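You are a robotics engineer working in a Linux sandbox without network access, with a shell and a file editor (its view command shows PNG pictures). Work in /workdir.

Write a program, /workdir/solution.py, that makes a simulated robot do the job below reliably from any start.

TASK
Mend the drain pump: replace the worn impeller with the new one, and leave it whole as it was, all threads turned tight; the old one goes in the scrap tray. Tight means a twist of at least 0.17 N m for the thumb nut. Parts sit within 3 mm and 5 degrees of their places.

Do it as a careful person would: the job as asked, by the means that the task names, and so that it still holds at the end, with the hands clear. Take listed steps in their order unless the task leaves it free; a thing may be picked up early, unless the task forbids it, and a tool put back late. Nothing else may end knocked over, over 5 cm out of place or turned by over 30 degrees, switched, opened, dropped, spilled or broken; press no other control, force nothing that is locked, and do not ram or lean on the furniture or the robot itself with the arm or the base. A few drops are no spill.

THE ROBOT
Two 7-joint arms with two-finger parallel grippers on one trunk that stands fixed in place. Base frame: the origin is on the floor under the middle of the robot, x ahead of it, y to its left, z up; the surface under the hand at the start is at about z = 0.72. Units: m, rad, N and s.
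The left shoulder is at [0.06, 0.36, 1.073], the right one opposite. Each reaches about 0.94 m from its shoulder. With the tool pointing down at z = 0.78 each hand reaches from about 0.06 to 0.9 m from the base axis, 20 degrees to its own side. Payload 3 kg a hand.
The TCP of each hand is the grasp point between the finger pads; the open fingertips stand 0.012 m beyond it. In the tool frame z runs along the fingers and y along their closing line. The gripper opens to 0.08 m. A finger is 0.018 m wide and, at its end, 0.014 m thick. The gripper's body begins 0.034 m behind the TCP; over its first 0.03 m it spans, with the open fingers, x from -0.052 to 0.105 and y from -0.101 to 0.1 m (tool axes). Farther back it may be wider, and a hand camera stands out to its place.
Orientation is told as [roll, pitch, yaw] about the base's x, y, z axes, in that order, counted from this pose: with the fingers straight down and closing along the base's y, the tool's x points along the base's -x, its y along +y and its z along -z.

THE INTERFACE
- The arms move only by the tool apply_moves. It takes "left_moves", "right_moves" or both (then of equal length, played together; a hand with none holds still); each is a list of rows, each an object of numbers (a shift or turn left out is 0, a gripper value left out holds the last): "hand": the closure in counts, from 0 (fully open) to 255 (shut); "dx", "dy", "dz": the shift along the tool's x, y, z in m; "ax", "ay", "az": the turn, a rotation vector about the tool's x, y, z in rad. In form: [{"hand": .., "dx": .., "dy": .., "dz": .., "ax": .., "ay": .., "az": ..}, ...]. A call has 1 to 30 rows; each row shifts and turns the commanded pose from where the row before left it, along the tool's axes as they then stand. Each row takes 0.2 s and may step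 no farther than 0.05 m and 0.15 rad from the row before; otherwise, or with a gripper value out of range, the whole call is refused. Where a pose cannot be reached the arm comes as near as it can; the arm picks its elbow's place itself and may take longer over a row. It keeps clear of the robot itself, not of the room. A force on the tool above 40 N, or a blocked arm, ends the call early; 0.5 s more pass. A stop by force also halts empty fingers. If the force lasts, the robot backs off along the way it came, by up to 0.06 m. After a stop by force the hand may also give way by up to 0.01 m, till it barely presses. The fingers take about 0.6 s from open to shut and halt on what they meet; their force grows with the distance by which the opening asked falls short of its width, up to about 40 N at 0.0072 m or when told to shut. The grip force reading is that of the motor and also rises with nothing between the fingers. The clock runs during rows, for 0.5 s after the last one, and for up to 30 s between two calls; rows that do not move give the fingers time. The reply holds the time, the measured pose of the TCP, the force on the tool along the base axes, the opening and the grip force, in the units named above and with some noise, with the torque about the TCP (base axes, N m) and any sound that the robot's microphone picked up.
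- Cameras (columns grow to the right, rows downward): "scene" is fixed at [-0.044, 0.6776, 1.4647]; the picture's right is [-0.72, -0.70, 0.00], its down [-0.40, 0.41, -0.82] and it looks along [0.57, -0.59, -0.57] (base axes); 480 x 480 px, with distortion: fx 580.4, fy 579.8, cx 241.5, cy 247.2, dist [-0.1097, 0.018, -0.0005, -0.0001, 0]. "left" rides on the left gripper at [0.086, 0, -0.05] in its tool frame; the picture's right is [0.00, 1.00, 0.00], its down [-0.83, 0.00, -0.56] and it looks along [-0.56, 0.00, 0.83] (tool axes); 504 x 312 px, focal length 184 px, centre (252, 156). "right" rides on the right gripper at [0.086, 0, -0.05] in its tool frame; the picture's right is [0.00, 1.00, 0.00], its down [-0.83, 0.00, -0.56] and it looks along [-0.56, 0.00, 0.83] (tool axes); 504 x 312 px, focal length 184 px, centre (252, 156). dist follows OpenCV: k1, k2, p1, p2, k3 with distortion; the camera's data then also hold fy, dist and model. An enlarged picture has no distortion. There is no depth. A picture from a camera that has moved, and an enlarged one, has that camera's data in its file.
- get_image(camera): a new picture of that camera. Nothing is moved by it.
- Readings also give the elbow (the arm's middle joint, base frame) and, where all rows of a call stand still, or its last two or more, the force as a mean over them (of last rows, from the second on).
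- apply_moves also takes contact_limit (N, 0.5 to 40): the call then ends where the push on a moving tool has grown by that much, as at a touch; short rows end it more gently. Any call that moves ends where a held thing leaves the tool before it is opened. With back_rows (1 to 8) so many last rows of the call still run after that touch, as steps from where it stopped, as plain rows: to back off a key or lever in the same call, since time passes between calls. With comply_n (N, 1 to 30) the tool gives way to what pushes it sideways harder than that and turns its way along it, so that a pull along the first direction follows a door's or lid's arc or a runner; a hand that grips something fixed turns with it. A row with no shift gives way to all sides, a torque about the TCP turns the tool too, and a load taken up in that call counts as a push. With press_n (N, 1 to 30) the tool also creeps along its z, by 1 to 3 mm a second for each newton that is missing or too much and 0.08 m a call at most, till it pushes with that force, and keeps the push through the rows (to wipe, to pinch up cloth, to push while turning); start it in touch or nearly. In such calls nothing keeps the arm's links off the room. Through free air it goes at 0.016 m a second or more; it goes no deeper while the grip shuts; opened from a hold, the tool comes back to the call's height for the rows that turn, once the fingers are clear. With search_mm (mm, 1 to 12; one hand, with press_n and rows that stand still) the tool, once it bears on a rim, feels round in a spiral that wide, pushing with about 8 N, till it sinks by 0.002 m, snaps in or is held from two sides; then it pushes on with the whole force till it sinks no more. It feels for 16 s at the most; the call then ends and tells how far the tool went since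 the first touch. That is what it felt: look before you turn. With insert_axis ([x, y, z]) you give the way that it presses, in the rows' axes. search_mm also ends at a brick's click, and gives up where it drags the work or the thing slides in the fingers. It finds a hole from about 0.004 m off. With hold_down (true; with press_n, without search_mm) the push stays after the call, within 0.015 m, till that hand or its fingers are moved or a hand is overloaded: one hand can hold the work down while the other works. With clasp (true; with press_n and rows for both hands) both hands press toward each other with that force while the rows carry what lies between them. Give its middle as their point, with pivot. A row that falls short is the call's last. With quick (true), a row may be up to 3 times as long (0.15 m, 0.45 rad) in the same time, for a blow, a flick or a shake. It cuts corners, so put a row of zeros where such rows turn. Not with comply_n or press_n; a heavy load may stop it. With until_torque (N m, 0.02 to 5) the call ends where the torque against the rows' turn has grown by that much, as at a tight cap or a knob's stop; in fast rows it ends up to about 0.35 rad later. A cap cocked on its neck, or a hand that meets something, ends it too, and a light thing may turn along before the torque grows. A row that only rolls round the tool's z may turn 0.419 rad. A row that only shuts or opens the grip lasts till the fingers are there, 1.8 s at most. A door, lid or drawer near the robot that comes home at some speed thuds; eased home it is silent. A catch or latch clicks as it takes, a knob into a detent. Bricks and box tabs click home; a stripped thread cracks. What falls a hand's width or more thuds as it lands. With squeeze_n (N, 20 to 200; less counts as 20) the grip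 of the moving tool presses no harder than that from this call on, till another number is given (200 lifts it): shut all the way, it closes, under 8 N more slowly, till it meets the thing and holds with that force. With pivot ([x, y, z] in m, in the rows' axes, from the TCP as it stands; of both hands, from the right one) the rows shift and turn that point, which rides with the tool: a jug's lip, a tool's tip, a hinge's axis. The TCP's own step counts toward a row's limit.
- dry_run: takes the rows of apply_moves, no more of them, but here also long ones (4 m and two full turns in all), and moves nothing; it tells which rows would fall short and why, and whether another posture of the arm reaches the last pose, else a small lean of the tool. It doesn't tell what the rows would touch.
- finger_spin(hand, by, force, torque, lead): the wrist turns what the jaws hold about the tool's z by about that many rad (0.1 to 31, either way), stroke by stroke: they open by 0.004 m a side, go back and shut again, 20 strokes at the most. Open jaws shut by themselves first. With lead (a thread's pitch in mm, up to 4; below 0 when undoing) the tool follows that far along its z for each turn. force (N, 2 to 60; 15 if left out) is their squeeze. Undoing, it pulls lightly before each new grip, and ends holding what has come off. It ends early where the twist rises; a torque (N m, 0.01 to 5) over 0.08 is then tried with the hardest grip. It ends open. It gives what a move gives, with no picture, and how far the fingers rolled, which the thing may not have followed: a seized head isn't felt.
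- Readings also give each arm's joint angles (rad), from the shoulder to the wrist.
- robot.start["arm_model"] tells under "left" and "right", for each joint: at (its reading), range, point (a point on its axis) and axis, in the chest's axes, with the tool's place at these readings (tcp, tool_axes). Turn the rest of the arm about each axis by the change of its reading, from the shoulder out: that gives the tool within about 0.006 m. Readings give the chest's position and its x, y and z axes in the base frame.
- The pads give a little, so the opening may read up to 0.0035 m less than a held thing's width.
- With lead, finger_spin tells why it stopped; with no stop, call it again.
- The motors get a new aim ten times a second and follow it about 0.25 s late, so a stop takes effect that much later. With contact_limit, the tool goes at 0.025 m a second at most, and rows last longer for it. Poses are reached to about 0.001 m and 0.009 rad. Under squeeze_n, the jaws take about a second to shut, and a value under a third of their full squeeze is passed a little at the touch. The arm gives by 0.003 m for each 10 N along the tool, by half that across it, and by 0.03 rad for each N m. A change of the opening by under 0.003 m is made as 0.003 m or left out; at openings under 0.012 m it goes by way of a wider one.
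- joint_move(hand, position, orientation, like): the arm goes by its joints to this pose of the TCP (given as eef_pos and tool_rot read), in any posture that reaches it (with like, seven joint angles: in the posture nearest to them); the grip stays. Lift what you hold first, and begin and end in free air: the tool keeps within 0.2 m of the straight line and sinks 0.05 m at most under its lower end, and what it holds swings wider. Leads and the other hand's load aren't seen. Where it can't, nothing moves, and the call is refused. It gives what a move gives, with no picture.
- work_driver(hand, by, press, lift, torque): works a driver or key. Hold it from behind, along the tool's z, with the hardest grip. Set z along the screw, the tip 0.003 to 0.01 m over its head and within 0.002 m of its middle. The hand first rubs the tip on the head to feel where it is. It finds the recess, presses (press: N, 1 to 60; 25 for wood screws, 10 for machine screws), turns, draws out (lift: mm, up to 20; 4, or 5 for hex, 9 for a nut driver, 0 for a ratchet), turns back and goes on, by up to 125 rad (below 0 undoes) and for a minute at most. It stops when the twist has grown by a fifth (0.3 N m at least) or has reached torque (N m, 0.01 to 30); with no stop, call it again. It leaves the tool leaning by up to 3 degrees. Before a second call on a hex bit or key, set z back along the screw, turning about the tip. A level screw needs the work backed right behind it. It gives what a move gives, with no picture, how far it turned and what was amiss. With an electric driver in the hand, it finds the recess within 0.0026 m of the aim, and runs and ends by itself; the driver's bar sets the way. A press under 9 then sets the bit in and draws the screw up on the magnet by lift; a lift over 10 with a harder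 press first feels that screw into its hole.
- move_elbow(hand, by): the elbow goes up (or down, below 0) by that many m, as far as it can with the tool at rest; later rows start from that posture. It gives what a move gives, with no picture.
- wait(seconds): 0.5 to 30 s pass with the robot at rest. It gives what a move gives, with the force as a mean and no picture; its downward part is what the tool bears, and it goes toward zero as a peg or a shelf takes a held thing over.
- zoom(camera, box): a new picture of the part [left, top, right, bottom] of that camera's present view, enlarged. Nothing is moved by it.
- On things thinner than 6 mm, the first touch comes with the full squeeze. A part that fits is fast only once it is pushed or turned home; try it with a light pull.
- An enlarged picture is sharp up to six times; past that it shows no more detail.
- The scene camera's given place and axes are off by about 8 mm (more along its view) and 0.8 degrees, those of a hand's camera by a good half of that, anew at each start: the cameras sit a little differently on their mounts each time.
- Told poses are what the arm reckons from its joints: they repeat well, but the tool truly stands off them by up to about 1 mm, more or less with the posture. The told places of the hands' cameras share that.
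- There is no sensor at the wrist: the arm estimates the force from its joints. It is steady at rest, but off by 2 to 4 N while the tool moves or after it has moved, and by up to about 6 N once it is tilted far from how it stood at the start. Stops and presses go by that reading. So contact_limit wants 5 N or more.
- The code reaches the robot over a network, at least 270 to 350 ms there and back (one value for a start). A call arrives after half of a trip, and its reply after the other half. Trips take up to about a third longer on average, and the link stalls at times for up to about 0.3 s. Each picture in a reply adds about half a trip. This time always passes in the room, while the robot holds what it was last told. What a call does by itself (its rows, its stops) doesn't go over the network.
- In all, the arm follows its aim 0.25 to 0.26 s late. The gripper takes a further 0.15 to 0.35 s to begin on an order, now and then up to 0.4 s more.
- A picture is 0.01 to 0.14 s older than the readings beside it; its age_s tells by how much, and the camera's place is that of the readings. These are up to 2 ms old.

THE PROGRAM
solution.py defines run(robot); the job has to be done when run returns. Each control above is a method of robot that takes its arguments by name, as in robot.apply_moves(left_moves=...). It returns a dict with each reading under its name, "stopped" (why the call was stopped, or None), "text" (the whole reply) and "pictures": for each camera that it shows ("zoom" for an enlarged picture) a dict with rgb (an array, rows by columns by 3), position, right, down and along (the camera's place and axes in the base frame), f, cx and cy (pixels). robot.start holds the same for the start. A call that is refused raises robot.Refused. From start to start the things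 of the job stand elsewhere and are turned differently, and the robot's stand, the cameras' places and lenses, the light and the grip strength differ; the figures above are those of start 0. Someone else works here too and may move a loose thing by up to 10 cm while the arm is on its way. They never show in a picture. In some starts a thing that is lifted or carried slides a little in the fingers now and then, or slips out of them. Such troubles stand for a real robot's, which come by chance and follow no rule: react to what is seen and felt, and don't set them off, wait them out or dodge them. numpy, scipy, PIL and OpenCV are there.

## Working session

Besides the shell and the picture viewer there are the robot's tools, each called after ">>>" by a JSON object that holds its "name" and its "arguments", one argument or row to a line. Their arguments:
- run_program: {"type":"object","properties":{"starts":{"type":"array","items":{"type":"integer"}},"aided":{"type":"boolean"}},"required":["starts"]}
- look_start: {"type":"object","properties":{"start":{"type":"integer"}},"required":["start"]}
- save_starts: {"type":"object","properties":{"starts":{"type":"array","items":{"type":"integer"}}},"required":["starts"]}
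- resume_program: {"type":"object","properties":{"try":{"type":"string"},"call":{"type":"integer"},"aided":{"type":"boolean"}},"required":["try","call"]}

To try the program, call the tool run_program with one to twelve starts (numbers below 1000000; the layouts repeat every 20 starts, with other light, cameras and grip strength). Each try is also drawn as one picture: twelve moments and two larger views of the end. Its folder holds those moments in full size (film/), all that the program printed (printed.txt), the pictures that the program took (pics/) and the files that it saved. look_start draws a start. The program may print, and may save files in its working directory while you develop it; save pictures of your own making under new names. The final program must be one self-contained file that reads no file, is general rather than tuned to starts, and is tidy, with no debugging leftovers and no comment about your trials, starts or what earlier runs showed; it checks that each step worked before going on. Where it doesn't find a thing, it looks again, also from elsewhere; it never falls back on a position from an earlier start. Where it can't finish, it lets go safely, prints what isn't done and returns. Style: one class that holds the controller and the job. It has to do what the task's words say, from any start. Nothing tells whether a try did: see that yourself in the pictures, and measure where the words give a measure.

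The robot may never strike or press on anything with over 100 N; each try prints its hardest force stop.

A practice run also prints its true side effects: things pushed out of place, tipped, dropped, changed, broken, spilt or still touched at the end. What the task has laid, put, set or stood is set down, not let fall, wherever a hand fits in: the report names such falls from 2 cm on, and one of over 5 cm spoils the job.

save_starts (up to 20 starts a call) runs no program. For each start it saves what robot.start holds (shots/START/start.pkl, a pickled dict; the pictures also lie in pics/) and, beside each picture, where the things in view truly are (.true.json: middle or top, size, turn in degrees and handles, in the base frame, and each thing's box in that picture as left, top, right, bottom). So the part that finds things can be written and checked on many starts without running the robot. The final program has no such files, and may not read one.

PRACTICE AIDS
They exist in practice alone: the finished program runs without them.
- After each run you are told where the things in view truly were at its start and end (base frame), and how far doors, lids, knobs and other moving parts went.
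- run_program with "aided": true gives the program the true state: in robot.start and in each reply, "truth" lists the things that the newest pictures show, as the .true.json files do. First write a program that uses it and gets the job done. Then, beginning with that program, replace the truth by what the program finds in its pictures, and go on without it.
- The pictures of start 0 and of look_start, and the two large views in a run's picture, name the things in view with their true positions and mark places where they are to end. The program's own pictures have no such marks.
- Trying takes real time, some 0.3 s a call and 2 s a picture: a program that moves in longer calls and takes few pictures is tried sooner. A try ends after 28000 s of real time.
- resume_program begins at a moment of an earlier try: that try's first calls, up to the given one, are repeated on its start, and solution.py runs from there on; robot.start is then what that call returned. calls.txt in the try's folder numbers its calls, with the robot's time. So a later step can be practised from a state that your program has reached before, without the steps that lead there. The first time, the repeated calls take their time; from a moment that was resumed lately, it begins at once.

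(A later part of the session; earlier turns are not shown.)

View /workdir/view/a.png

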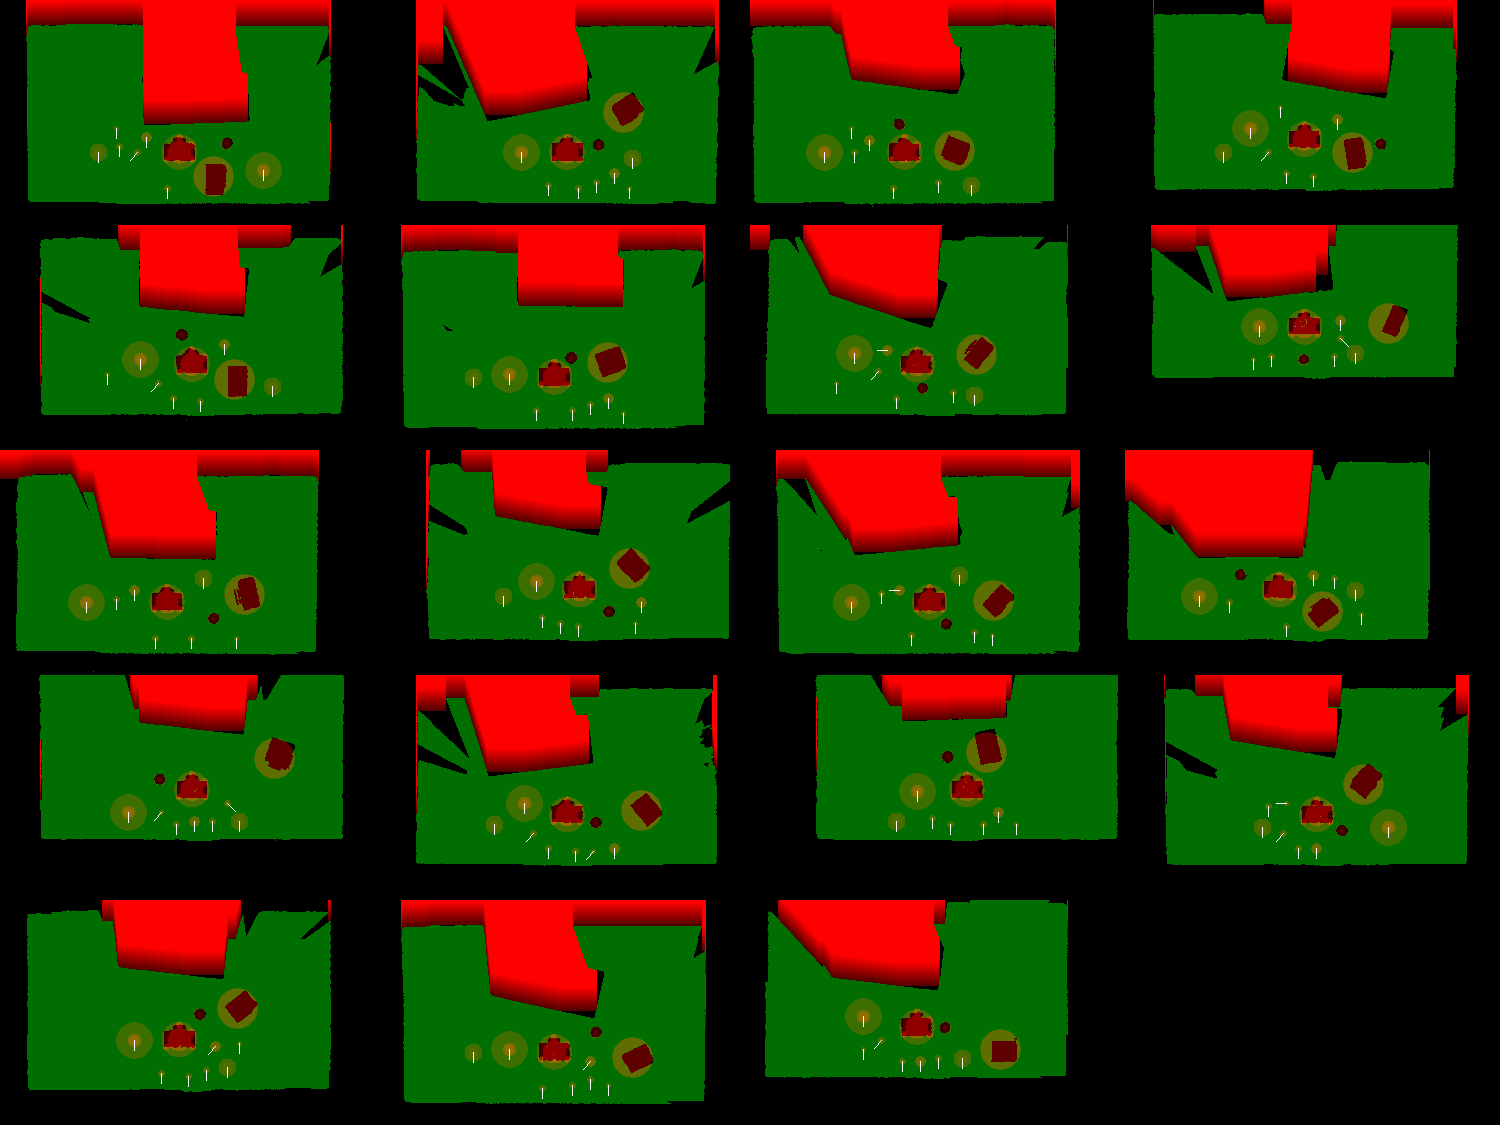

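```bash
cd /workdir; wc dev/sol.py dev/tail.py; cat dev/sol.py
```

```text
  977  5946 51355 dev/sol.py
   74   496  4282 dev/tail.py
 1051  6442 55637 total
"""Replace the drain pump's worn impeller and put the pump together again.

Lengths are in metres and angles in radians; only the parts' shapes are in millimetres.
"""
import cv2
import numpy as np
from scipy.spatial.transform import Rotation

TABLE = 0.72
CARRY = 0.90
SHOULDER = {'left': np.array([0.06, 0.36]), 'right': np.array([0.06, -0.36])}
SIDE = {'left': 1, 'right': -1}
REACH = (0.30, 0.775)
WRIST_RANGE = 2.75
UP = np.array([0.0, 0.0, 1.0])
STILL = [{}, {}]
STROKE = 0.415

CAMERA_TILT = np.radians(34.2)
CAMERA_AT = np.array([0.086, 0.0, -0.05])
CAMERA_AXES = np.array([[0.0, -np.cos(CAMERA_TILT), -np.sin(CAMERA_TILT)],
                        [1.0, 0.0, 0.0],
                        [0.0, -np.sin(CAMERA_TILT), np.cos(CAMERA_TILT)]])

# The gripper's body as discs: height of their underside over the TCP, radius, centres in the tool's x and y.
BODY = [(0.034, 0.031, [(0.0, y) for y in np.linspace(-0.07, 0.07, 7)] + [(0.04, 0.0), (0.078, 0.0)]),
        (0.043, 0.023, [(-0.03, -0.012), (-0.03, 0.012)])]

CELL = 0.004
GRID = np.stack(np.meshgrid(np.arange(0.1, 1.0, CELL), np.arange(-0.65, 0.85, CELL), indexing='ij'), axis=-1)

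STUD_ANGLES = np.radians([0, 120, 240])
STUDS = [(60 * np.cos(a), 60 * np.sin(a)) for a in STUD_ANGLES]


def spokes(count, near, far, half_width, z):
    """Both top edges of evenly spread radial ribs."""
    return [[(r * np.cos(a) - s * np.sin(a), r * np.sin(a) + s * np.cos(a), z) for r in (near, far)]
            for a in np.arange(count) * 2 * np.pi / count for s in (-half_width, half_width)]


# Shapes: solid drums (x, y, radius, bottom, top), round edges (x, y, radius, z) and straight edges.
PUMP = dict(radius=0.074, height=0.137,
            drums=[(0, 0, 38, 67, 72), (0, 0, 25, 72, 119), (0, 0, 13.7, 119, 137), (0, 0, 15.2, 130, 133)]
            + [(x, y, 12.2, 80, 90) for x, y in STUDS],
            rings=[(0, 0, 9.7, 137), (0, 0, 13.7, 137), (0, 0, 25, 119), (0, 0, 38, 71.7)]
            + [(x, y, r, 90) for r in (3, 12.2) for x, y in STUDS])

# seat: the foot's height over the table when fitted; entry: how far above that it engages; push: N to get it home;
# grip: the TCP's height over the foot; waist: the height of the widest outline; period: its rotational symmetry.
NUT = dict(colour='yellow', radius=0.0122, waist=0.018, height=0.018, seat=0.072, entry=0.013, push=6,
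           grip=0.0185, width=0.0239, opening=0.038, squeeze=30,
           drums=[(0, 0, 12.2, 8, 18)], rings=[(0, 0, 3, 18), (0, 0, 12.2, 18), (0, 0, 12.2, 8)])
COVER = dict(colour='plain', radius=0.072, core=0.038, waist=0.005, height=0.07, seat=0.067, entry=0.018, push=8,
             grip=0.0415, width=0.0495, opening=0.072, squeeze=40, period=2 * np.pi / 3,
             drums=[(0, 0, 38, 0, 5), (0, 0, 25, 5, 52), (0, 0, 13.7, 52, 70), (0, 0, 15.2, 63, 66)],
             rings=[(0, 0, 9.7, 70), (0, 0, 13.7, 70), (0, 0, 25, 52), (0, 0, 38, 4.7)]
             + [(x, y, 3.5, 5) for x, y in STUDS], lines=spokes(3, 39, 53, 8, 5))
STRAINER = dict(colour='yellow', radius=0.02, waist=0.034, height=0.045, seat=0.067, entry=0.014, push=8,
                grip=0.0465, width=0.0148, opening=0.034, squeeze=20,
                drums=[(0, 0, 20, 0, 34.5), (0, 0, 7.7, 34.5, 45)],
                rings=[(0, 0, 20, 34.5), (0, 0, 20, 0), (0, 0, 7.7, 34.5)])
PLATE = dict(colour='plain', radius=0.035, waist=0.009, height=0.022, seat=0.058, entry=0.008, push=26,
             grip=0.024, width=0.0315, opening=0.048, squeeze=200, tamp=(0.022, 0.022),
             drums=[(0, 0, 35, 7, 9), (0, 0, 16, 9, 22)],
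             rings=[(0, 0, 35, 9), (0, 0, 16, 22), (0, 0, 12, 22), (0, 0, 16, 9)])
CAP = dict(colour='red', radius=0.0083, waist=0.012, height=0.015, seat=0.074, entry=0.009, push=28,
           grip=0.0155, width=0.0163, opening=0.032, squeeze=200, tamp=(0.0, 0.015),
           drums=[(0, 0, 8.3, 0, 14)], rings=[(0, 0, 7.8, 14.3), (0, 0, 8.3, 0)])
IMPELLER = dict(colour='plain', radius=0.023, waist=0.002, height=0.03, seat=0.044, entry=0.039, push=28,
                grip=0.034, width=0.0148, opening=0.032, squeeze=200, tamp=(0.022, 0.012), period=np.pi / 3,
                drums=[(0, 0, 22.6, 0, 2.4), (0, 0, 7.8, 2.4, 29.6)],
                rings=[(0, 0, 22.6, 2.4), (0, 0, 7.8, 29.6), (0, 0, 3.1, 29.6)], lines=spokes(6, 9, 22, 1, 12.5))
WORN = dict(IMPELLER, grip=0.031, rings=IMPELLER['rings'][:2], lines=spokes(6, 9, 15, 1, 12))
TRAY = dict(colour='plain', radius=0.08, core=0.01, straight=(0.055, 0.04), waist=0.03, height=0.03, floor=0.004,
            drums=[(0, 0, 78, 0, 30)])


def turn(vector):
    return Rotation.from_rotvec(vector).as_matrix()


def tool_axes(angles):
    return Rotation.from_euler('xyz', angles).as_matrix() @ np.diag([-1.0, 1.0, -1.0])


def heading(attitude):
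    return np.arctan2(attitude[1, 0], attitude[0, 0])


def lean(attitude):
    return np.arccos(min(attitude[2, 2], 1.0))


def nearest(angle, to, period=2 * np.pi):
    return to + (angle - to + period / 2) % period - period / 2


def apart(a, b):
    return np.linalg.norm(np.asarray(a)[..., :2] - np.asarray(b)[..., :2], axis=-1)


def closure(opening):
    return float(np.clip(255 * (1 - opening / 0.08), 0, 255))


def sample(image, pixels):
    """The image's values at these (column, row) places."""
    flat = pixels.reshape(1, -1, 2).astype(np.float32)
    pieces = [cv2.remap(image, flat[:, i:i + 30000], None, cv2.INTER_LINEAR, borderMode=cv2.BORDER_REPLICATE)
              for i in range(0, flat.shape[1], 30000)]
    return np.concatenate(pieces, axis=1).reshape(pixels.shape[:-1] + image.shape[2:])


def read_map(values, places):
    return sample(values, ((places[..., :2] - GRID[0, 0]) / CELL)[..., ::-1])


def distance_to(mask):
    return cv2.distanceTransform((~mask).astype(np.uint8), cv2.DIST_L2, 5) * CELL


def behind(drums, points, eye):
    """Which points the upright drums hide from the eye."""
    ray = eye - points
    hidden = np.zeros(points.shape[:-1], bool)
    for x, y, radius, bottom, top in drums:
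        offset = points[..., :2] - (x, y)
        first = np.maximum((bottom + 0.3 - points[..., 2]) / ray[..., 2], 0)
        last = (top - 0.3 - points[..., 2]) / ray[..., 2]
        closest = np.clip(-(offset * ray[..., :2]).sum(-1) / ((ray[..., :2] ** 2).sum(-1) + 1e-9), first, last)
        hidden |= (first < last) & (np.linalg.norm(offset + closest[..., None] * ray[..., :2], axis=-1) < radius - 0.3)
    return hidden


class PumpRepair:
    """A LookupError means that a part is not where it should be, and the step is begun again;
    a RuntimeError means that the job cannot go on."""

    def __init__(self, robot):
        self.robot = robot
        self.now = robot.start
        self.hand = None
        self.held = None
        self.mount = {hand: np.zeros(6) for hand in SHOULDER}
        self.lens = {}
        self.greenness = {}
        self.pump = {}
        self.free = None
        self.ground = np.zeros(GRID.shape[:2], np.float32)
        self.nuts = [dict(NUT, name=f'thumb nut {i + 1}', stud=i) for i in range(3)]
        self.stack = [dict(COVER, name='cover'), dict(STRAINER, name='strainer'),
                      dict(PLATE, name='wear plate'), dict(CAP, name='shaft cap')]
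        self.worn = dict(WORN, name='worn impeller')
        self.new = dict(IMPELLER, name='new impeller')
        self.tray = dict(TRAY, name='scrap tray')
        self.things = self.nuts + self.stack + [self.worn, self.new, self.tray]
        for thing in self.things:
            thing.update(where=None, at=None, yaw=0.0, last_yaw=0.0)

    # Moving the arms

    def tcp(self):
        return np.array(self.now[self.hand + '_eef_pos'])

    def width(self):
        return self.now[self.hand + '_width']

    def easy_yaw(self, place, hand=None):
        """The yaw at which the wrist stands in the middle of its range."""
        hand = hand or self.hand
        x, y = np.moveaxis(np.asarray(place)[..., :2] - SHOULDER[hand], -1, 0)
        return np.arctan2(y, x) - SIDE[hand] * np.pi / 4

    def angles(self):
        roll, pitch, yaw = self.now[self.hand + '_tool_rot']
        return np.array([roll, pitch, nearest(yaw, self.easy_yaw(self.tcp()))])

    def spare_reach(self, hand, place):
        distance = apart(place, SHOULDER[hand])
        return np.minimum(3 * (distance - REACH[0]), REACH[1] - distance)

    def send(self, rows, **options):
        self.now = self.robot.apply_moves(**{self.hand + '_moves': rows}, **options)
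        if self.held and self.width() < self.held['width'] - 0.004:
            part, self.held = self.held, None
            part.update(where='lost', at=np.r_[self.tcp()[:2], TABLE])
            raise LookupError(f"the {part['name']} slipped out of the fingers")
        return self.now['stopped']

    def path(self, start, goal, count):
        """Places along a straight line that is bent outward where it would pass too near the shoulder."""
        shoulder = SHOULDER[self.hand]
        places = np.linspace(start, goal, count + 1)[1:]
        least = min(0.34, apart(start, shoulder), apart(goal, shoulder))
        places[:, :2] = shoulder + (places[:, :2] - shoulder) * np.maximum(1, least / apart(places, shoulder))[:, None]
        return places

    def rows(self, goal, angles):
        place, first = self.tcp(), self.angles()
        count = int(max(np.linalg.norm(goal - place) / 0.036, np.linalg.norm(angles - first) / 0.14)) + 1
        axes, rows = tool_axes(first), []
        for target, attitude in zip(self.path(place, goal, count), np.linspace(first, angles, count + 1)[1:]):
            shift = np.round(axes.T @ (target - place), 4)
            twist = np.round(Rotation.from_matrix(axes.T @ tool_axes(attitude)).as_rotvec(), 3)
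            rows.append(dict(zip(('dx', 'dy', 'dz', 'ax', 'ay', 'az'), map(float, [*shift, *twist]))))
            place, axes = place + axes @ shift, axes @ turn(twist)
        return rows

    def move(self, goal, yaw, pitch=0.0, exact=False, opening=None):
        """Go to a pose through free air, correcting until the readings agree with it."""
        goal, angles = np.array(goal, float), np.array([0.0, pitch, yaw])
        for _ in range(5):
            rows = self.rows(goal, angles)
            if opening is not None:
                rows[0]['hand'], opening = closure(opening), None
            if self.send((rows + STILL)[:30]):
                raise LookupError(f'the {self.hand} hand was stopped on its way')
            level, height = apart(self.tcp(), goal), abs(self.tcp()[2] - goal[2])
            askew = np.abs(self.angles() - angles).max()
            if (level < 0.0003 and height < 0.001 and askew < 0.004) if exact else max(level, height, askew / 6) < 0.002:
                return
        if max(level, height, askew / 10) > 0.004:
            raise RuntimeError(f'the {self.hand} hand cannot reach {goal.round(3)}')

    def rise(self, z):
        if self.tcp()[2] < z - 0.003:
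            self.move([*self.tcp()[:2], z], self.angles()[2])

    def travel(self, place, yaw, z=CARRY, opening=None):
        """Go up, then over to the place high enough to clear everything on the way."""
        start, heights = self.tcp(), self.heights()
        places = self.path(start, np.r_[place[:2], start[2]], 16)
        yaws = np.linspace(self.angles()[2], yaw, 17)[1:]
        level = CARRY
        while level < 1.02 and self.clearance(heights, places, yaws, level, 0.08).min() < 0.008:
            level += 0.03
        self.rise(level)
        self.move([*place[:2], max(level, z)], yaw, opening=opening)
        if level > z + 0.003:
            self.move([*place[:2], z], yaw)

    def feel_down(self, z, force, step=0.001):
        """Go straight down until the push has grown by this force; tells whether it did."""
        distance = self.tcp()[2] - z
        count = int(np.clip(np.ceil(distance / step), 1, 28))
        depths = np.round(np.linspace(0, distance, count + 1), 4)
        stopped = self.send([{'dz': float(d)} for d in np.diff(depths)] + STILL, contact_limit=force)
        if stopped:
            self.send(STILL)
        return bool(stopped)

    def pull_up(self, distance):
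        count = int(min(np.ceil(distance / 0.002), 28))
        return not self.send([{'dz': -distance / count}] * count + STILL)

    def open(self, opening):
        self.held = None
        self.send([{'hand': closure(opening)}] + STILL)

    def rest(self):
        y = self.pump['left'][0][1] + 0.38 if self.hand == 'left' else -0.5
        self.rise(1.0)
        self.move([0.40, y, 1.06], 0.0)

    def use(self, hand):
        if self.hand != hand:
            self.rest()
            self.hand = hand

    # Pictures

    def view(self, picture):
        rgb = picture['rgb'].astype(np.float32)
        return dict(hand=self.hand, tcp=self.tcp(), tool=tool_axes(self.angles()), width=self.width(), rgb=rgb,
                    smooth=cv2.GaussianBlur(np.sqrt(rgb + 10), (0, 0), 0.8), size=np.array(rgb.shape[1::-1]),
                    f=picture['f'], centre=np.array([picture['cx'], picture['cy']]) - 0.5)

    def wide_view(self):
        view = self.view(self.robot.get_image(camera=self.hand)['pictures'][self.hand])
        self.lens[self.hand] = {key: view[key] for key in ('f', 'centre', 'size')}
        return view

    def close_up(self, shape, origin, margin):
        lens = self.lens[self.hand]
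        rim = [(shape['radius'] + margin) * np.array([np.cos(a), np.sin(a), 0]) + z * UP
               for a in np.arange(12) * np.pi / 6 for z in (shape.get('bottom', 0), shape['height'] * shape.get('top', 1))]
        pixels, _ = self.project(dict(lens, hand=self.hand, tcp=self.tcp(), tool=tool_axes(self.angles()), width=0.08),
                                 origin + np.array(rim))
        low, high = np.clip([pixels.min(0), pixels.max(0)], 0, lens['size'])
        half = np.maximum(high - low, lens['size'] / 6) / 2
        middle = np.clip((low + high) / 2, half, lens['size'] - half)
        box = [int(round(v)) for v in (*(middle - half), *(middle + half))]
        return self.view(self.robot.zoom(camera=self.hand, box=box)['pictures']['zoom'])

    def camera(self, view):
        error, axes = self.mount[view['hand']], view['tool'] @ CAMERA_AXES
        return view['tcp'] + view['tool'] @ CAMERA_AT + axes @ error[:3], axes @ turn(error[3:])

    def project(self, view, points):
        """The points' pixels, and whether they are in the picture and not behind the gripper."""
        eye, axes = self.camera(view)
        local = (points - eye) @ axes
        pixels = view['centre'] + view['f'] * local[..., :2] / np.maximum(local[..., 2:], 1e-3)
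        seen = (local[..., 2] > 0.02) & (pixels > 2).all(-1) & (pixels < view['size'] - 3).all(-1)
        start, ray = (eye - view['tcp']) @ view['tool'], (points - eye) @ view['tool']
        for face in (0.01, -0.01):
            share = (face - start[0]) / np.minimum(ray[..., 0], -1e-6)
< truncated lines 313-661 >
...f.close_up(part, at, 0.004))
        at, attitude, found = self.fit(part, views, np.r_[at[:2], part['at'][2]], attitude, doubt)
        if found < (0.2 if fixed else 0.4):
            return None
        part.update(at=at, yaw=heading(attitude))
        return yaw

    def grasp(self, part, yaw, z):
        """Come down on the measured part, shut the fingers and note how it sits in them."""
        self.move([*part['at'][:2], self.tcp()[2]], yaw, exact=True) if apart(self.tcp(), part['at']) > 0.0004 else None
        if self.feel_down(z, 10, 0.003):
            raise LookupError(f"the hand met something on its way down to the {part['name']}")
        self.send([{'hand': 255}] + STILL, squeeze_n=part['squeeze'])
        if abs(self.width() - part['width']) > 0.002:
            self.open(part['opening'])
            raise LookupError(f"the {part['name']} is not between the fingers")
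        self.held = part
        self.note_hold(part, 0.0003)

    def note_hold(self, part, height_doubt):
        tcp, tool = self.tcp(), tool_axes(self.angles())
        at = part['at'] - tool[:, 1] * (tool[:, 1] @ (part['at'] - tcp))
        view = self.close_up(part, at, 0.006)
        attitude = turn(part['yaw'] * UP)
        at, attitude, _ = self.fit(part, [view], at, attitude, (0.0003, height_doubt, 1e-4, 0.05 if 'period' in part else 1e-4))
        part.update(at=at, yaw=heading(attitude), offset=tool.T @ (at - tcp), attitude=tool.T @ attitude)
        part['first_look'] = self.look_at_hold(part, view)

    def look_at_hold(self, part, view):
        """The held part's offset and attitude in the tool's axes as this view alone shows them."""
        at, attitude = view['tcp'] + view['tool'] @ part['offset'], view['tool'] @ part['attitude']
        at, attitude, found = self.fit(part, [view], at, attitude, (0.001, 0.001, 0.02, 0.03 if 'period' in part else 1e-4))
        return view['tool'].T @ (at - view['tcp']), view['tool'].T @ attitude, found

    def hold_is_unchanged(self, part):
        view = self.close_up(part, self.tcp() + tool_axes(self.angles()) @ part['offset'], 0.006)
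        offset, attitude, found = self.look_at_hold(part, view)
        first_offset, first_attitude, first_found = part['first_look']
        return (np.linalg.norm(offset - first_offset) < 0.0008 and found > 0.6 * first_found
                and Rotation.from_matrix(attitude.T @ first_attitude).magnitude() < 0.03)

    def tcp_for(self, part, foot, yaw):
        return foot - tool_axes([0, 0, yaw]) @ part['offset']

    def take_out(self, part):
        self.use(part['hand'])
        liked = self.nut_yaw(part, self.hand) if 'stud' in part else 0.0
        yaw = self.measure(part, liked)
        if yaw is None:
            raise LookupError(f"the {part['name']} is not to be seen in the pump")
        if 'stud' in part:
            return self.unscrew(part, yaw)
        self.grasp(part, yaw, part['at'][2] + part['grip'])
        part.setdefault('home', (np.r_[part['at'][:2], TABLE + part['seat']], part['yaw']))
        part['where'] = 'hand'
        if not self.pull_up(part['entry'] + 0.012):
            self.open(part['opening'])
            part['where'] = 'pump'
            raise LookupError(f"the {part['name']} did not come out")

    def pick_up(self, part):
        def places():
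            if part['where'] == 'table':
                yield part['at']
            yield from self.search(part)

        for place in places():
            self.use(max(SHOULDER, key=lambda hand: min(self.spare_reach(hand, place), 0.02) + 0.01 * (hand == part['hand'])))
            if self.spare_reach(self.hand, place) < 0:
                continue
            known = part['at']
            part.update(at=np.r_[place[:2], TABLE])
            yaw = self.measure(part, self.grip_yaw(part, part['at'], part['last_yaw']))
            if yaw is not None:
                part['where'] = 'table'
                self.grasp(part, yaw, TABLE + part['grip'])
                part['where'] = 'hand'
                return
            part['at'] = known
        raise RuntimeError(f"the {part['name']} is not to be found")

    def set_down(self, part, place, yaw):
        self.move(self.tcp_for(part, place + 0.012 * UP, yaw), yaw)
        touched = self.feel_down(self.tcp()[2] - 0.022, 6)
        if not touched or self.tcp()[2] - self.tcp_for(part, place, yaw)[2] > 0.008:
            return False
        tool = tool_axes(self.angles())
        part.update(where='table', at=np.r_[(self.tcp() + tool @ part['offset'])[:2], place[2]],
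                    yaw=heading(tool @ part['attitude']), last_yaw=yaw)
        self.open(part['opening'])
        self.rise(CARRY)
        return True

    def park(self, part, hands=()):
        for _ in range(4):
            place, yaw = self.parking_place(part, {self.hand, *hands})
            self.travel(place, yaw)
            if self.set_down(part, place, yaw):
                return True
            self.free &= apart(GRID, place) > 0.03
        raise RuntimeError(f"the {part['name']} cannot be set down")

    def scrap(self, part):
        tray = self.tray
        for _ in range(3):
            if self.spare_reach(self.hand, tray['at']) < 0:
                part['hand'] = 'left' if self.hand == 'right' else 'right'
                return False
            yaw = self.grip_yaw(part, tray['at'] + 0.03 * UP, 0.0)
            self.travel(tray['at'], yaw, 0.93)
            place = next(iter(self.sightings(tray, [self.wide_view()])), None)
            if place is None:
                place = next(self.search(tray), None)
            if place is None:
                raise RuntimeError('the scrap tray is not to be seen')
            moved, tray['at'] = apart(place, tray['at']), place
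            if moved < 0.02 and self.set_down(part, place + tray['floor'] * UP, yaw):
                part['where'] = 'tray'
                return True
        return False

    def lower_into_seat(self, part, foot, yaw, entry):
        """Bring the part down to its seat, trying a little to each side where it bears on a rim."""
        self.travel(foot, yaw)
        above = self.tcp_for(part, foot + (entry + 0.004) * UP, yaw)
        if part is self.stack[0]:
            self.move(above + 0.03 * UP, yaw, exact=True)
            if self.feel_down(above[2], 8, 0.002):
                return False
        self.move(above, yaw, exact=True)
        if not self.hold_is_unchanged(part):
            return False
        seated = above[2] - entry - 0.004
        for radius, direction in [(0, 0)] + [(r, a) for r in (0.0008, 0.0017) for a in np.radians([0, 180, 90, 270])]:
            if radius:
                self.move(above + radius * np.array([np.cos(yaw + direction), np.sin(yaw + direction), 0]), yaw, exact=True)
            self.feel_down(seated - 0.003 - part['push'] / 3000, part['push'], 0.0008)
            if self.tcp()[2] < seated + min(0.003, entry / 2):
                return True
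            self.pull_up(above[2] - self.tcp()[2])
            if not self.hold_is_unchanged(part):
                break
        return False

    def stands_proud(self, part, foot):
        """How far above this foot the released part is seen to stand, or None if it is not seen there."""
        view = self.close_up(part, foot, 0.006)
        attitude = turn(part['yaw'] * UP)
        at = self.sweep(part, view, foot, attitude, np.arange(-0.002, 0.009, 0.0005)[:, None] * UP)
        at, _, found = self.fit(part, [view], at, attitude, (0.0002, 0.003, 1e-4, 0.05 if 'period' in part else 1e-4))
        return at[2] - foot[2] if found > 0.25 else None

    def refit(self, part):
        if self.hand != part['hand']:
            return False
        if 'stud' in part:
            return self.screw_on(part)
        foot, home_yaw = part['home']
        yaw = nearest(self.angles()[2] + home_yaw - heading(tool_axes(self.angles()) @ part['attitude']), 0.0,
                      part.get('period', np.pi))
        if not self.lower_into_seat(part, foot, yaw, part['entry']):
            return False
        part.update(where='pump', at=foot, yaw=home_yaw)
        self.open(part['opening'])
        for _ in range(3):
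            self.move(foot + (part['height'] + 0.022) * UP, yaw)
            proud = self.stands_proud(part, foot)
            if proud is not None and proud < 0.001:
                return True
            if 'tamp' in part:
                opening, height = part['tamp']
                self.move(self.tcp(), yaw, opening=opening)
                self.feel_down(foot[2] + height + 0.012 - 0.014, 30)
                self.move(foot + (part['height'] + 0.022) * UP, yaw, opening=part['opening'])
        raise RuntimeError(f"the {part['name']} does not go home")

    # The thumb nuts

    def strokes(self, count, way, press=0.0):
        """Rows for turning strokes, clockwise for a positive way; they begin and end gripping at a stroke's end."""
        back = [{'hand': closure(0.033)}] + [{'az': -way * STROKE, 'dz': -press / 3}] * 3
        forth = [{'hand': 255}] + [{'az': way * STROKE, 'dz': press / 3}] * 3
        return (back + forth) * count

    def comes_off(self):
        """Pull lightly on the gripped nut; tells whether it followed, and otherwise eases off again."""
        z = self.tcp()[2]
        self.send([{'dz': -0.003}] + STILL)
        if self.tcp()[2] > z + 0.0017:
            return True
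        self.send([{'dz': 0.003}])
        return False

    def unscrew(self, nut, yaw):
        self.grasp(nut, yaw, TABLE + nut['seat'] + 0.0235)
        nut.setdefault('home', (np.r_[nut['at'][:2], TABLE + nut['seat']], yaw))
        self.open(0.033)
        self.move([*nut['at'][:2], TABLE + nut['seat'] + 0.0235], yaw + 1.5 * STROKE, exact=True)
        self.send(self.strokes(2, -1), squeeze_n=200)
        nut['strokes'] = 2
        while nut['strokes'] < 70:
            if self.send(self.strokes(3, -1) + STILL, squeeze_n=nut['squeeze']):
                raise LookupError(f"the hand was stopped while undoing {nut['name']}")
            nut['strokes'] += 3
            if self.comes_off():
                break
        else:
            raise RuntimeError(f"{nut['name']} does not come off")
        self.held = nut
        nut.update(where='hand', at=np.r_[nut['at'][:2], self.tcp()[2] - 0.0175])
        self.note_hold(nut, 0.002)
        self.pull_up(0.014)

    def screw_on(self, nut):
        foot, yaw = nut['home']
        if not self.lower_into_seat(nut, foot + 0.006 * UP, yaw - 1.5 * STROKE, 0.007):
            return False
        self.held = None
        nut.update(where='pump', at=foot)
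        for press in (0.001, 0.002, 0.003):
            self.send([{'dz': press}] + self.strokes(3, 1, press), squeeze_n=20)
            self.send(self.strokes(3, 1, press) + [{'dz': -press}] + STILL)
            if not self.comes_off():
                break
            self.send([{'dz': 0.003}])
        else:
            self.held = nut
            nut['where'] = 'hand'
            self.pull_up(0.014)
            return False
        self.open(0.033)
        self.move(foot + 0.0235 * UP, yaw - 1.5 * STROKE, exact=True)
        for _ in range((nut['strokes'] - 3) // 3):
            self.send(self.strokes(3, 1))
        self.open(nut['opening'])
        return True

    def tighten(self, nut):
        foot, yaw = nut['home']
        self.use(nut['hand'])
        if apart(self.tcp(), foot) > 0.003:
            self.travel(foot, yaw + 0.4, opening=nut['opening'])
            self.move(foot + 0.04 * UP, yaw + 0.4, exact=True)
            self.feel_down(foot[2] + 0.0235, 10, 0.003)
        firm = 0
        for torque in [0.36] * 7 + [0.27] * 3:
            self.move(foot + 0.0235 * UP, yaw + 0.4, exact=True)
            self.now = self.robot.finger_spin(hand=self.hand, by=0.8, torque=torque, force=60, lead=1.0)
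            firm = firm + 1 if 'twist' in (self.now['stopped'] or '') else 0
            if firm == 2:
                break
        self.move(foot + 0.04 * UP, yaw, opening=nut['opening'])
        proud = self.stands_proud(nut, foot)
        if firm < 2 or proud is None or proud > 0.0012:
            raise RuntimeError(f"{nut['name']} is not tight")

    # The job

    def bring(self, part, deliver):
        """Take the part from wherever it is and deliver it; after a mishap, set it down or find it and begin again."""
        for _ in range(7):
            try:
                if part['where'] == 'pump':
                    self.take_out(part)
                elif part is not self.held:
                    self.pick_up(part)
                if deliver(part):
                    return
                self.park(part, [part['hand']])
            except LookupError as mishap:
                print(f'Trying again: {mishap}.')
                self.rise(CARRY)
        raise RuntimeError(f"the {part['name']} could not be handled")

    def swap_out_worn(self):
        worn = self.worn
        worn['hand'] = max(SHOULDER, key=lambda hand: min(self.spare_reach(hand, self.pump[hand][0]) * 2,
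                                                          self.spare_reach(hand, self.tray['at']), 0.12) + 0.001 * SIDE[hand])
        worn['at'] = self.seat_of(worn)
        self.bring(worn, self.scrap)

    def fit_new(self):
        shaft = self.stack[-1]['home'][0]
        self.new.update(hand=self.stack[-1]['hand'], home=(np.r_[shaft[:2], TABLE + self.new['seat']], self.worn['home'][1]))
        self.bring(self.new, self.refit)

    def steps(self):
        steps = [('find the pump, the new impeller and the scrap tray', self.survey, ())]
        steps += [(f"take off {part['name']}", self.bring, (part, self.park)) for part in self.nuts + self.stack]
        steps += [('scrap the worn impeller', self.swap_out_worn, ()), ('fit the new impeller', self.fit_new, ())]
        steps += [(f"refit {part['name']}", self.bring, (part, self.refit)) for part in self.stack[::-1] + self.nuts]
        steps += [(f"tighten {nut['name']}", self.tighten, (nut,)) for nut in self.nuts[::-1]]
        return steps

    def withdraw(self):
        """Set down whatever is still held and take the hand away."""
        try:
            if self.held:
                self.park(self.held)
            elif self.width() < 0.03:
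                self.open(0.04)
            if self.pump:
                self.rest()
        except (LookupError, RuntimeError, self.robot.Refused) as trouble:
            print(f'The hand could not be cleared: {trouble}.')

    def run(self):
        steps = self.steps()
        try:
            while steps:
                _, action, arguments = steps[0]
                action(*arguments)
                steps.pop(0)
            print('The pump is mended.')
        except (LookupError, RuntimeError, self.robot.Refused) as trouble:
            print(f'Stopped: {trouble}. Not done: ' + '; '.join(step[0] for step in steps) + '.')
        self.withdraw()


def run(robot):
    PumpRepair(robot).run()
```

```bash
cd /workdir; cat dev/tail.py dev/d.py dev/d2.py dev/t.py; ls runs | tail -30; nproc
```

```text
# ---- development logging
import pickle, sys, time, traceback
LOG = open('log.txt', 'w')
def say(*a):
    print(*a, file=LOG, flush=True)
def r3(v, k=1000, n=1):
    return np.round(np.array(v, float) * k, n).tolist()
class Dev(PumpRepair):
    def __init__(s, robot):
        super().__init__(robot); s.saved = []; s.truth = {}; s.depth = 0; s.calls = 0; s.npic = 0
        outer = s
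        class Proxy:
            Refused = robot.Refused
            def __getattr__(self, name):
                f = getattr(robot, name)
                def call(**k):
                    r = f(**k); outer.calls += 1
                    t = r.get('truth')
                    if isinstance(t, dict): t = t['things']
                    if t is not None and name in ('zoom', 'get_image'): outer.truth = t
                    extra = [l for l in r['text'].split('\n') if l.startswith(('heard', 'stopped', 'fingers rolled'))]
                    if extra and name not in ('zoom', 'get_image'):
                        h = outer.hand
                        say('      !', '#%d' % outer.calls, name, ' | '.join(extra)[:130], r[h + '_eef_pos'], r[h + '_contact_force'], r[h + '_width'])
                    return r
                return call
        s.robot = Proxy()
    def view(s, picture):
        v = super().view(picture); s.npic += 1; v['n'] = s.npic; v['call'] = s.calls; v['truth'] = s.truth
        s.saved.append({k: (picture['rgb'] if k == 'rgb' else x) for k, x in v.items() if k != 'smooth'})
        return v
    def fit(s, shape, views, origin, attitude, doubt, *a, **k):
        o, A, q = super().fit(shape, views, origin, attitude, doubt, *a, **k)
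        who = sys._getframe(1).f_code.co_name
        s.saved[views[-1]['n'] - 1].setdefault('fits', []).append(dict(name=shape.get('name', 'pump'), who=who, views=[v['n'] for v in views], o0=origin, A0=attitude, doubt=doubt, o=o, A=A, q=q))
        tr = [t for t in views[-1]['truth'] if 'centre' in t and apart(t['centre'], o) < 0.025 and t['name'].split()[-1] in shape.get('name', '')]
        say('      fit', who, 'pic', views[-1]['n'], '#%d' % views[-1]['call'], r3(o), 'd', r3(o - origin, n=2), 'yaw %.1f lean %.1f q %.2f' % (np.degrees(heading(A)), np.degrees(lean(A)), q),
            [(t['centre'], t['yaw'], t['tilt']) for t in tr[:1]] or '')
        return o, A, q
    def steps(s):
        def wrap(name, f):
            def g(*a):
                say('==', name, 't', s.now['time'], '#%d' % s.calls)
                pickle.dump({k: v for k, v in s.__dict__.items() if k not in ('robot', 'saved', 'now', 'truth')}, open('state_%d.pkl' % s.calls, 'wb')) if 0 else None
                return f(*a)
            return g
        return [(n, wrap(n, f), a) for n, f, a in super().steps()]
def trace(name):
    f = getattr(PumpRepair, name)
    def g(s, *a, **k):
        try:
            r = f(s, *a, **k)
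        except Exception as e:
            say('   ', name, 'raised', repr(e), '#%d' % s.calls); raise
        h = s.hand
        short = lambda x: x['name'] if isinstance(x, dict) and 'name' in x else r3(x, 1, 4) if isinstance(x, (np.ndarray, float)) else '..' if isinstance(x, (list, dict)) and len(str(x)) > 150 else x
        say('   ', name, h, [short(x) for x in a], '->', short(r), 'tcp', r3(s.tcp()), 'yaw %.1f' % np.degrees(s.angles()[2]), 'F', s.now[h + '_contact_force'], 'w', s.width(), 'g', s.now[h + '_gripper_force'],
            ('off ' + str(r3(s.held['offset'], n=2))) if name in ('note_hold',) else '')
        return r
    setattr(Dev, name, g)
for n in TRACE if 'TRACE' in globals() else ('note_hold', 'feel_down', 'hold_is_unchanged', 'stands_proud', 'parking_place', 'sightings', 'set_down', 'unscrew', 'screw_on', 'pull_up'):
    trace(n)
def run(robot):
    d = Dev(robot)
    try:
        d.run()
    except Exception:
        traceback.print_exc(file=sys.stdout); say(traceback.format_exc())
    say('end', d.now['time'], 'pics', d.npic, 'cpu %.0f' % time.process_time())
    for v in d.saved:
        v['rgb'] = cv2.imencode('.jpg', v['rgb'], [1, 97, cv2.IMWRITE_JPEG_SAMPLING_FACTOR, cv2.IMWRITE_JPEG_SAMPLING_FACTOR_444])[1]
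    pickle.dump(dict(views=d.saved, mount=d.mount, pump=d.pump, free=d.free, ground=d.ground, greenness=d.greenness, things=d.things), open('data.pkl', 'wb'))
import pickle,glob,re,numpy as np,cv2
np.set_printoptions(precision=4,suppress=True,linewidth=200)
def load(pat='runs/02[12]_start*'):
    return {int(re.search(r'start(\d+)',f).group(1)):pickle.load(open(f,'rb')) for f in sorted(glob.glob(pat+'/**/data.pkl',recursive=True))}
def mont(name,ims,cols,sc=1):
    ims=[cv2.resize(i,None,fx=sc,fy=sc,interpolation=cv2.INTER_AREA) if sc!=1 else i for i in ims]
    H=max(i.shape[0] for i in ims);W=max(i.shape[1] for i in ims); o=[]
    for i in ims:
        c=np.zeros((H,W,3),np.uint8); c[:i.shape[0],:i.shape[1]]=i if i.ndim==3 else i[...,None]; o.append(c)
    while len(o)%cols:o.append(o[0]*0)
    cv2.imwrite('view/'+name+'.png',np.vstack([np.hstack(o[r:r+cols]) for r in range(0,len(o),cols)])[...,::-1])
import os; os.chdir('/workdir')
from d import *
from vis import *
def draw(v,view,shape,o,A,sc=2,crop=None):
    im=cv2.resize(view['rgb'],None,fx=sc,fy=sc,interpolation=cv2.INTER_CUBIC).clip(0,255).astype(np.uint8)
    p,px,n=v.outline(shape,view,o,A); q=(px+0.5)*sc-0.5
    for a in q: cv2.circle(im,(int(round(a[0]*16)),int(round(a[1]*16))),12,(255,0,255),-1,cv2.LINE_AA,4)
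    if crop and len(q):
        lo=np.maximum(q.min(0)-crop,0).astype(int); hi=(q.max(0)+crop).astype(int); im=im[lo[1]:hi[1],lo[0]:hi[0]]
    return im[::-1,::-1]
def tune(logs,shape):
    """least squares change of r and z for each ring; logs: (log, origin, attitude)"""
    out={}
    for log,o,A in logs:
        for view,points,pixels,normals,miss,w,slope,scale,ids in log:
            loc=(points-o)@A*1000; sl=slope@A
            for k in set(ids):
                m=ids==k
                if k>=0: c=np.array(shape['rings'][k][:2]); key=tuple(shape['rings'][k][2:])
                elif -1-k<len(shape.get('lines',())): c=np.zeros(2); key=('line',int(-1-k)%shape.get('mod',999))
                else:
                    dr=min(shape['drums'],key=lambda d:abs(np.hypot(*(loc[m][0,:2]-d[:2]))-d[2])+100*(not d[3]<=loc[m][0,2]<=d[4])); c=np.array(dr[:2]); key=('side',)+tuple(dr[2:])
                rad=loc[m,:2]-c; rad/=np.linalg.norm(rad,axis=1,keepdims=True)
                out.setdefault(key,[]).append(np.c_[(sl[m,:2]*rad).sum(1),sl[m,2],miss[m]/scale[m]*1000,w[m]])
    for k,a in out.items():
        a=np.vstack(a); J=a[:,:2]; w=a[:,3]
        x=np.linalg.solve(J.T@(J*w[:,None])+1e-3*np.eye(2)*w.sum(),J.T@(w*a[:,2]))
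        print('  ',k,'dr %.2f dz %.2f  w %.2f rms %.2f n %d'%(*x,w.mean(),np.sqrt(np.average((a[:,2]-J@x)**2,weights=w+1e-9)),len(a)))
def mk(v,p,mode=0):
    w=v.make_view(p['hand'],p,p['width'])
    if mode==0: w['tool']=Rotation.from_euler('xyz',p['rpy']).as_matrix()@DOWN; w['axes']=w['tool']@CAMERA_AXES
    w['tcp']=p['tcp']; w['eye']=w['tcp']+w['tool']@CAMERA_AT
    return w
def calib(v,d,h,mode=0,tilt=1e-4):
    vs=[mk(v,p,mode) for p in d['views'] if p['tag']=='cal' and p['hand']==h]
    o=np.r_[d['C']+[0.004,-0.003],TABLE]; A=np.eye(3)
    found=[v.sweep(PUMP,w,o,A,0.025)[0] for w in vs]
    J=np.vstack([np.c_[np.eye(2),-w['tool'][:2,:2]] for w in vs]); x=np.linalg.lstsq(J,np.concatenate([f[:2] for f in found]),rcond=None)[0]
    o=np.r_[x[:2],TABLE]; v.mount[h][:3]=CAMERA_AXES.T@[*x[2:],0]
    return v.fit(PUMP,vs,o,A,[.01,.01,.0002,tilt,tilt,.02],(4,4,3,3,2,2,1.5,1.2,1,.8,.6,.6,.6),True)+(vs,)
import os; os.chdir('/workdir')
from d import *
from sol import *
import time
D=load(); D.update(load('runs/023_start*')); ims=[]
class R: start={}
for s,d in sorted(D.items()):
    t0=time.time(); j=PumpRepair(R); vs=[]
    def mk(p):
        j.hand=p['hand']; j.now={j.hand+'_eef_pos':p['tcp'],j.hand+'_tool_rot':p['rpy'],j.hand+'_width':p['width']}; return j.view(p)
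    sv=[mk(p) for p in d['views'] if p['tag']=='survey']
    res=[j.find_pump(v) for v in sv]; best=max(res,key=lambda r:r[0])
    if best[1] is None or best[0]<0.35: print(s,'pump',[round(float(r[0]),2) for r in res]); best=(0,np.r_[d['C'],TABLE],0)
    e=(best[1][:2]-d['C'])*1000
    for h in SHOULDER:
        j.hand=h; cal=[mk(p) for p in d['views'] if p['tag']=='cal' and p['hand']==h]; axis=best[1]; A=turn(best[2]*UP)
        seen=[j.sweep(PUMP,v,axis,A,j.level_shifts(0.026))[:2] for v in cal]
        g=np.linalg.lstsq(np.vstack([np.c_[np.eye(2),-v['tool'][:2,:2]] for v in cal]),np.concatenate(seen),rcond=None)[0]
        j.mount[h][:3]+=CAMERA_AXES.T@[*g[2:],0]
        o,A,q=j.fit(PUMP,cal,np.r_[g[:2],TABLE],A,(0.01,0.0002,1e-4,0.05),(5,5,4,4,3,3,2,2,1.5,1.2,1,.8,.6,.6,.6),calibrate=True); j.pump[h]=(o,heading(A)); e=np.r_[e,(o[:2]-d['C'])*1000,q]
    vs=sv+[mk(p) for p in d['views'] if p['tag']=='wide']
    j.map_table(vs)
    for part in j.nuts+j.stack+[j.worn]:
        part['hand']=j.nut_hand(part) if 'stud' in part else 'left'; part.update(where='pump',at=j.seat_of(part))
    out=[]
    for th in (j.tray,j.new):
        pl=j.sightings(th,vs); out.append((len(pl),((pl[0][:2]-d['truth'][th['name']]['centre'][:2])*1000).round().tolist() if pl else None)); th.update(where='table',at=pl[0])
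    for p in j.nuts+j.stack:
        j.hand=p['hand']; p['where']='hand'; pl,y=j.parking_place(p,[j.hand]); p.update(where='table',at=pl,last_yaw=y,yaw=y)
    j.hand='left'; y=j.grip_yaw(j.new,j.new['at'],0.0); H=j.heights(j.new); room=j.clearance(H,j.new['at'][None],np.array([y]),TABLE+0.034,0.032)[0]
    print(s,'%.2f'%best[0],e.round(2),out,''.join(n['hand'][0] for n in j.nuts),'imp yaw %.0f room %.0f'%(np.degrees(y),room*1000),'%.1fs'%(time.time()-t0))
    H=j.heights(); im=np.dstack([np.clip(H/0.15,0,1)*200+(H>0)*55,j.free*110,0*H]).astype(np.uint8)
    for p in j.nuts+j.stack:
        c=((p['at'][:2]-GRID[0,0])/CELL)[::-1]; cv2.line(im,tuple(c.astype(int)),tuple((c-10*np.array([np.sin(p['last_yaw']),np.cos(p['last_yaw'])])).astype(int)),(255,255,255))
    ims.append(im[::-1,::-1])
mont('a',ims,4)
011_start13
012_start13
013_start13
014_start13
015_start13
016_start13
017_start13
018_start13
019_start13
020_start13
021_start11
021_start15
021_start2
021_start7
022_start0
022_start1
022_start10
022_start12
022_start16
022_start17
022_start18
022_start19
022_start3
022_start5
022_start6
022_start9
023_start14
023_start2
023_start4
023_start8
2
```

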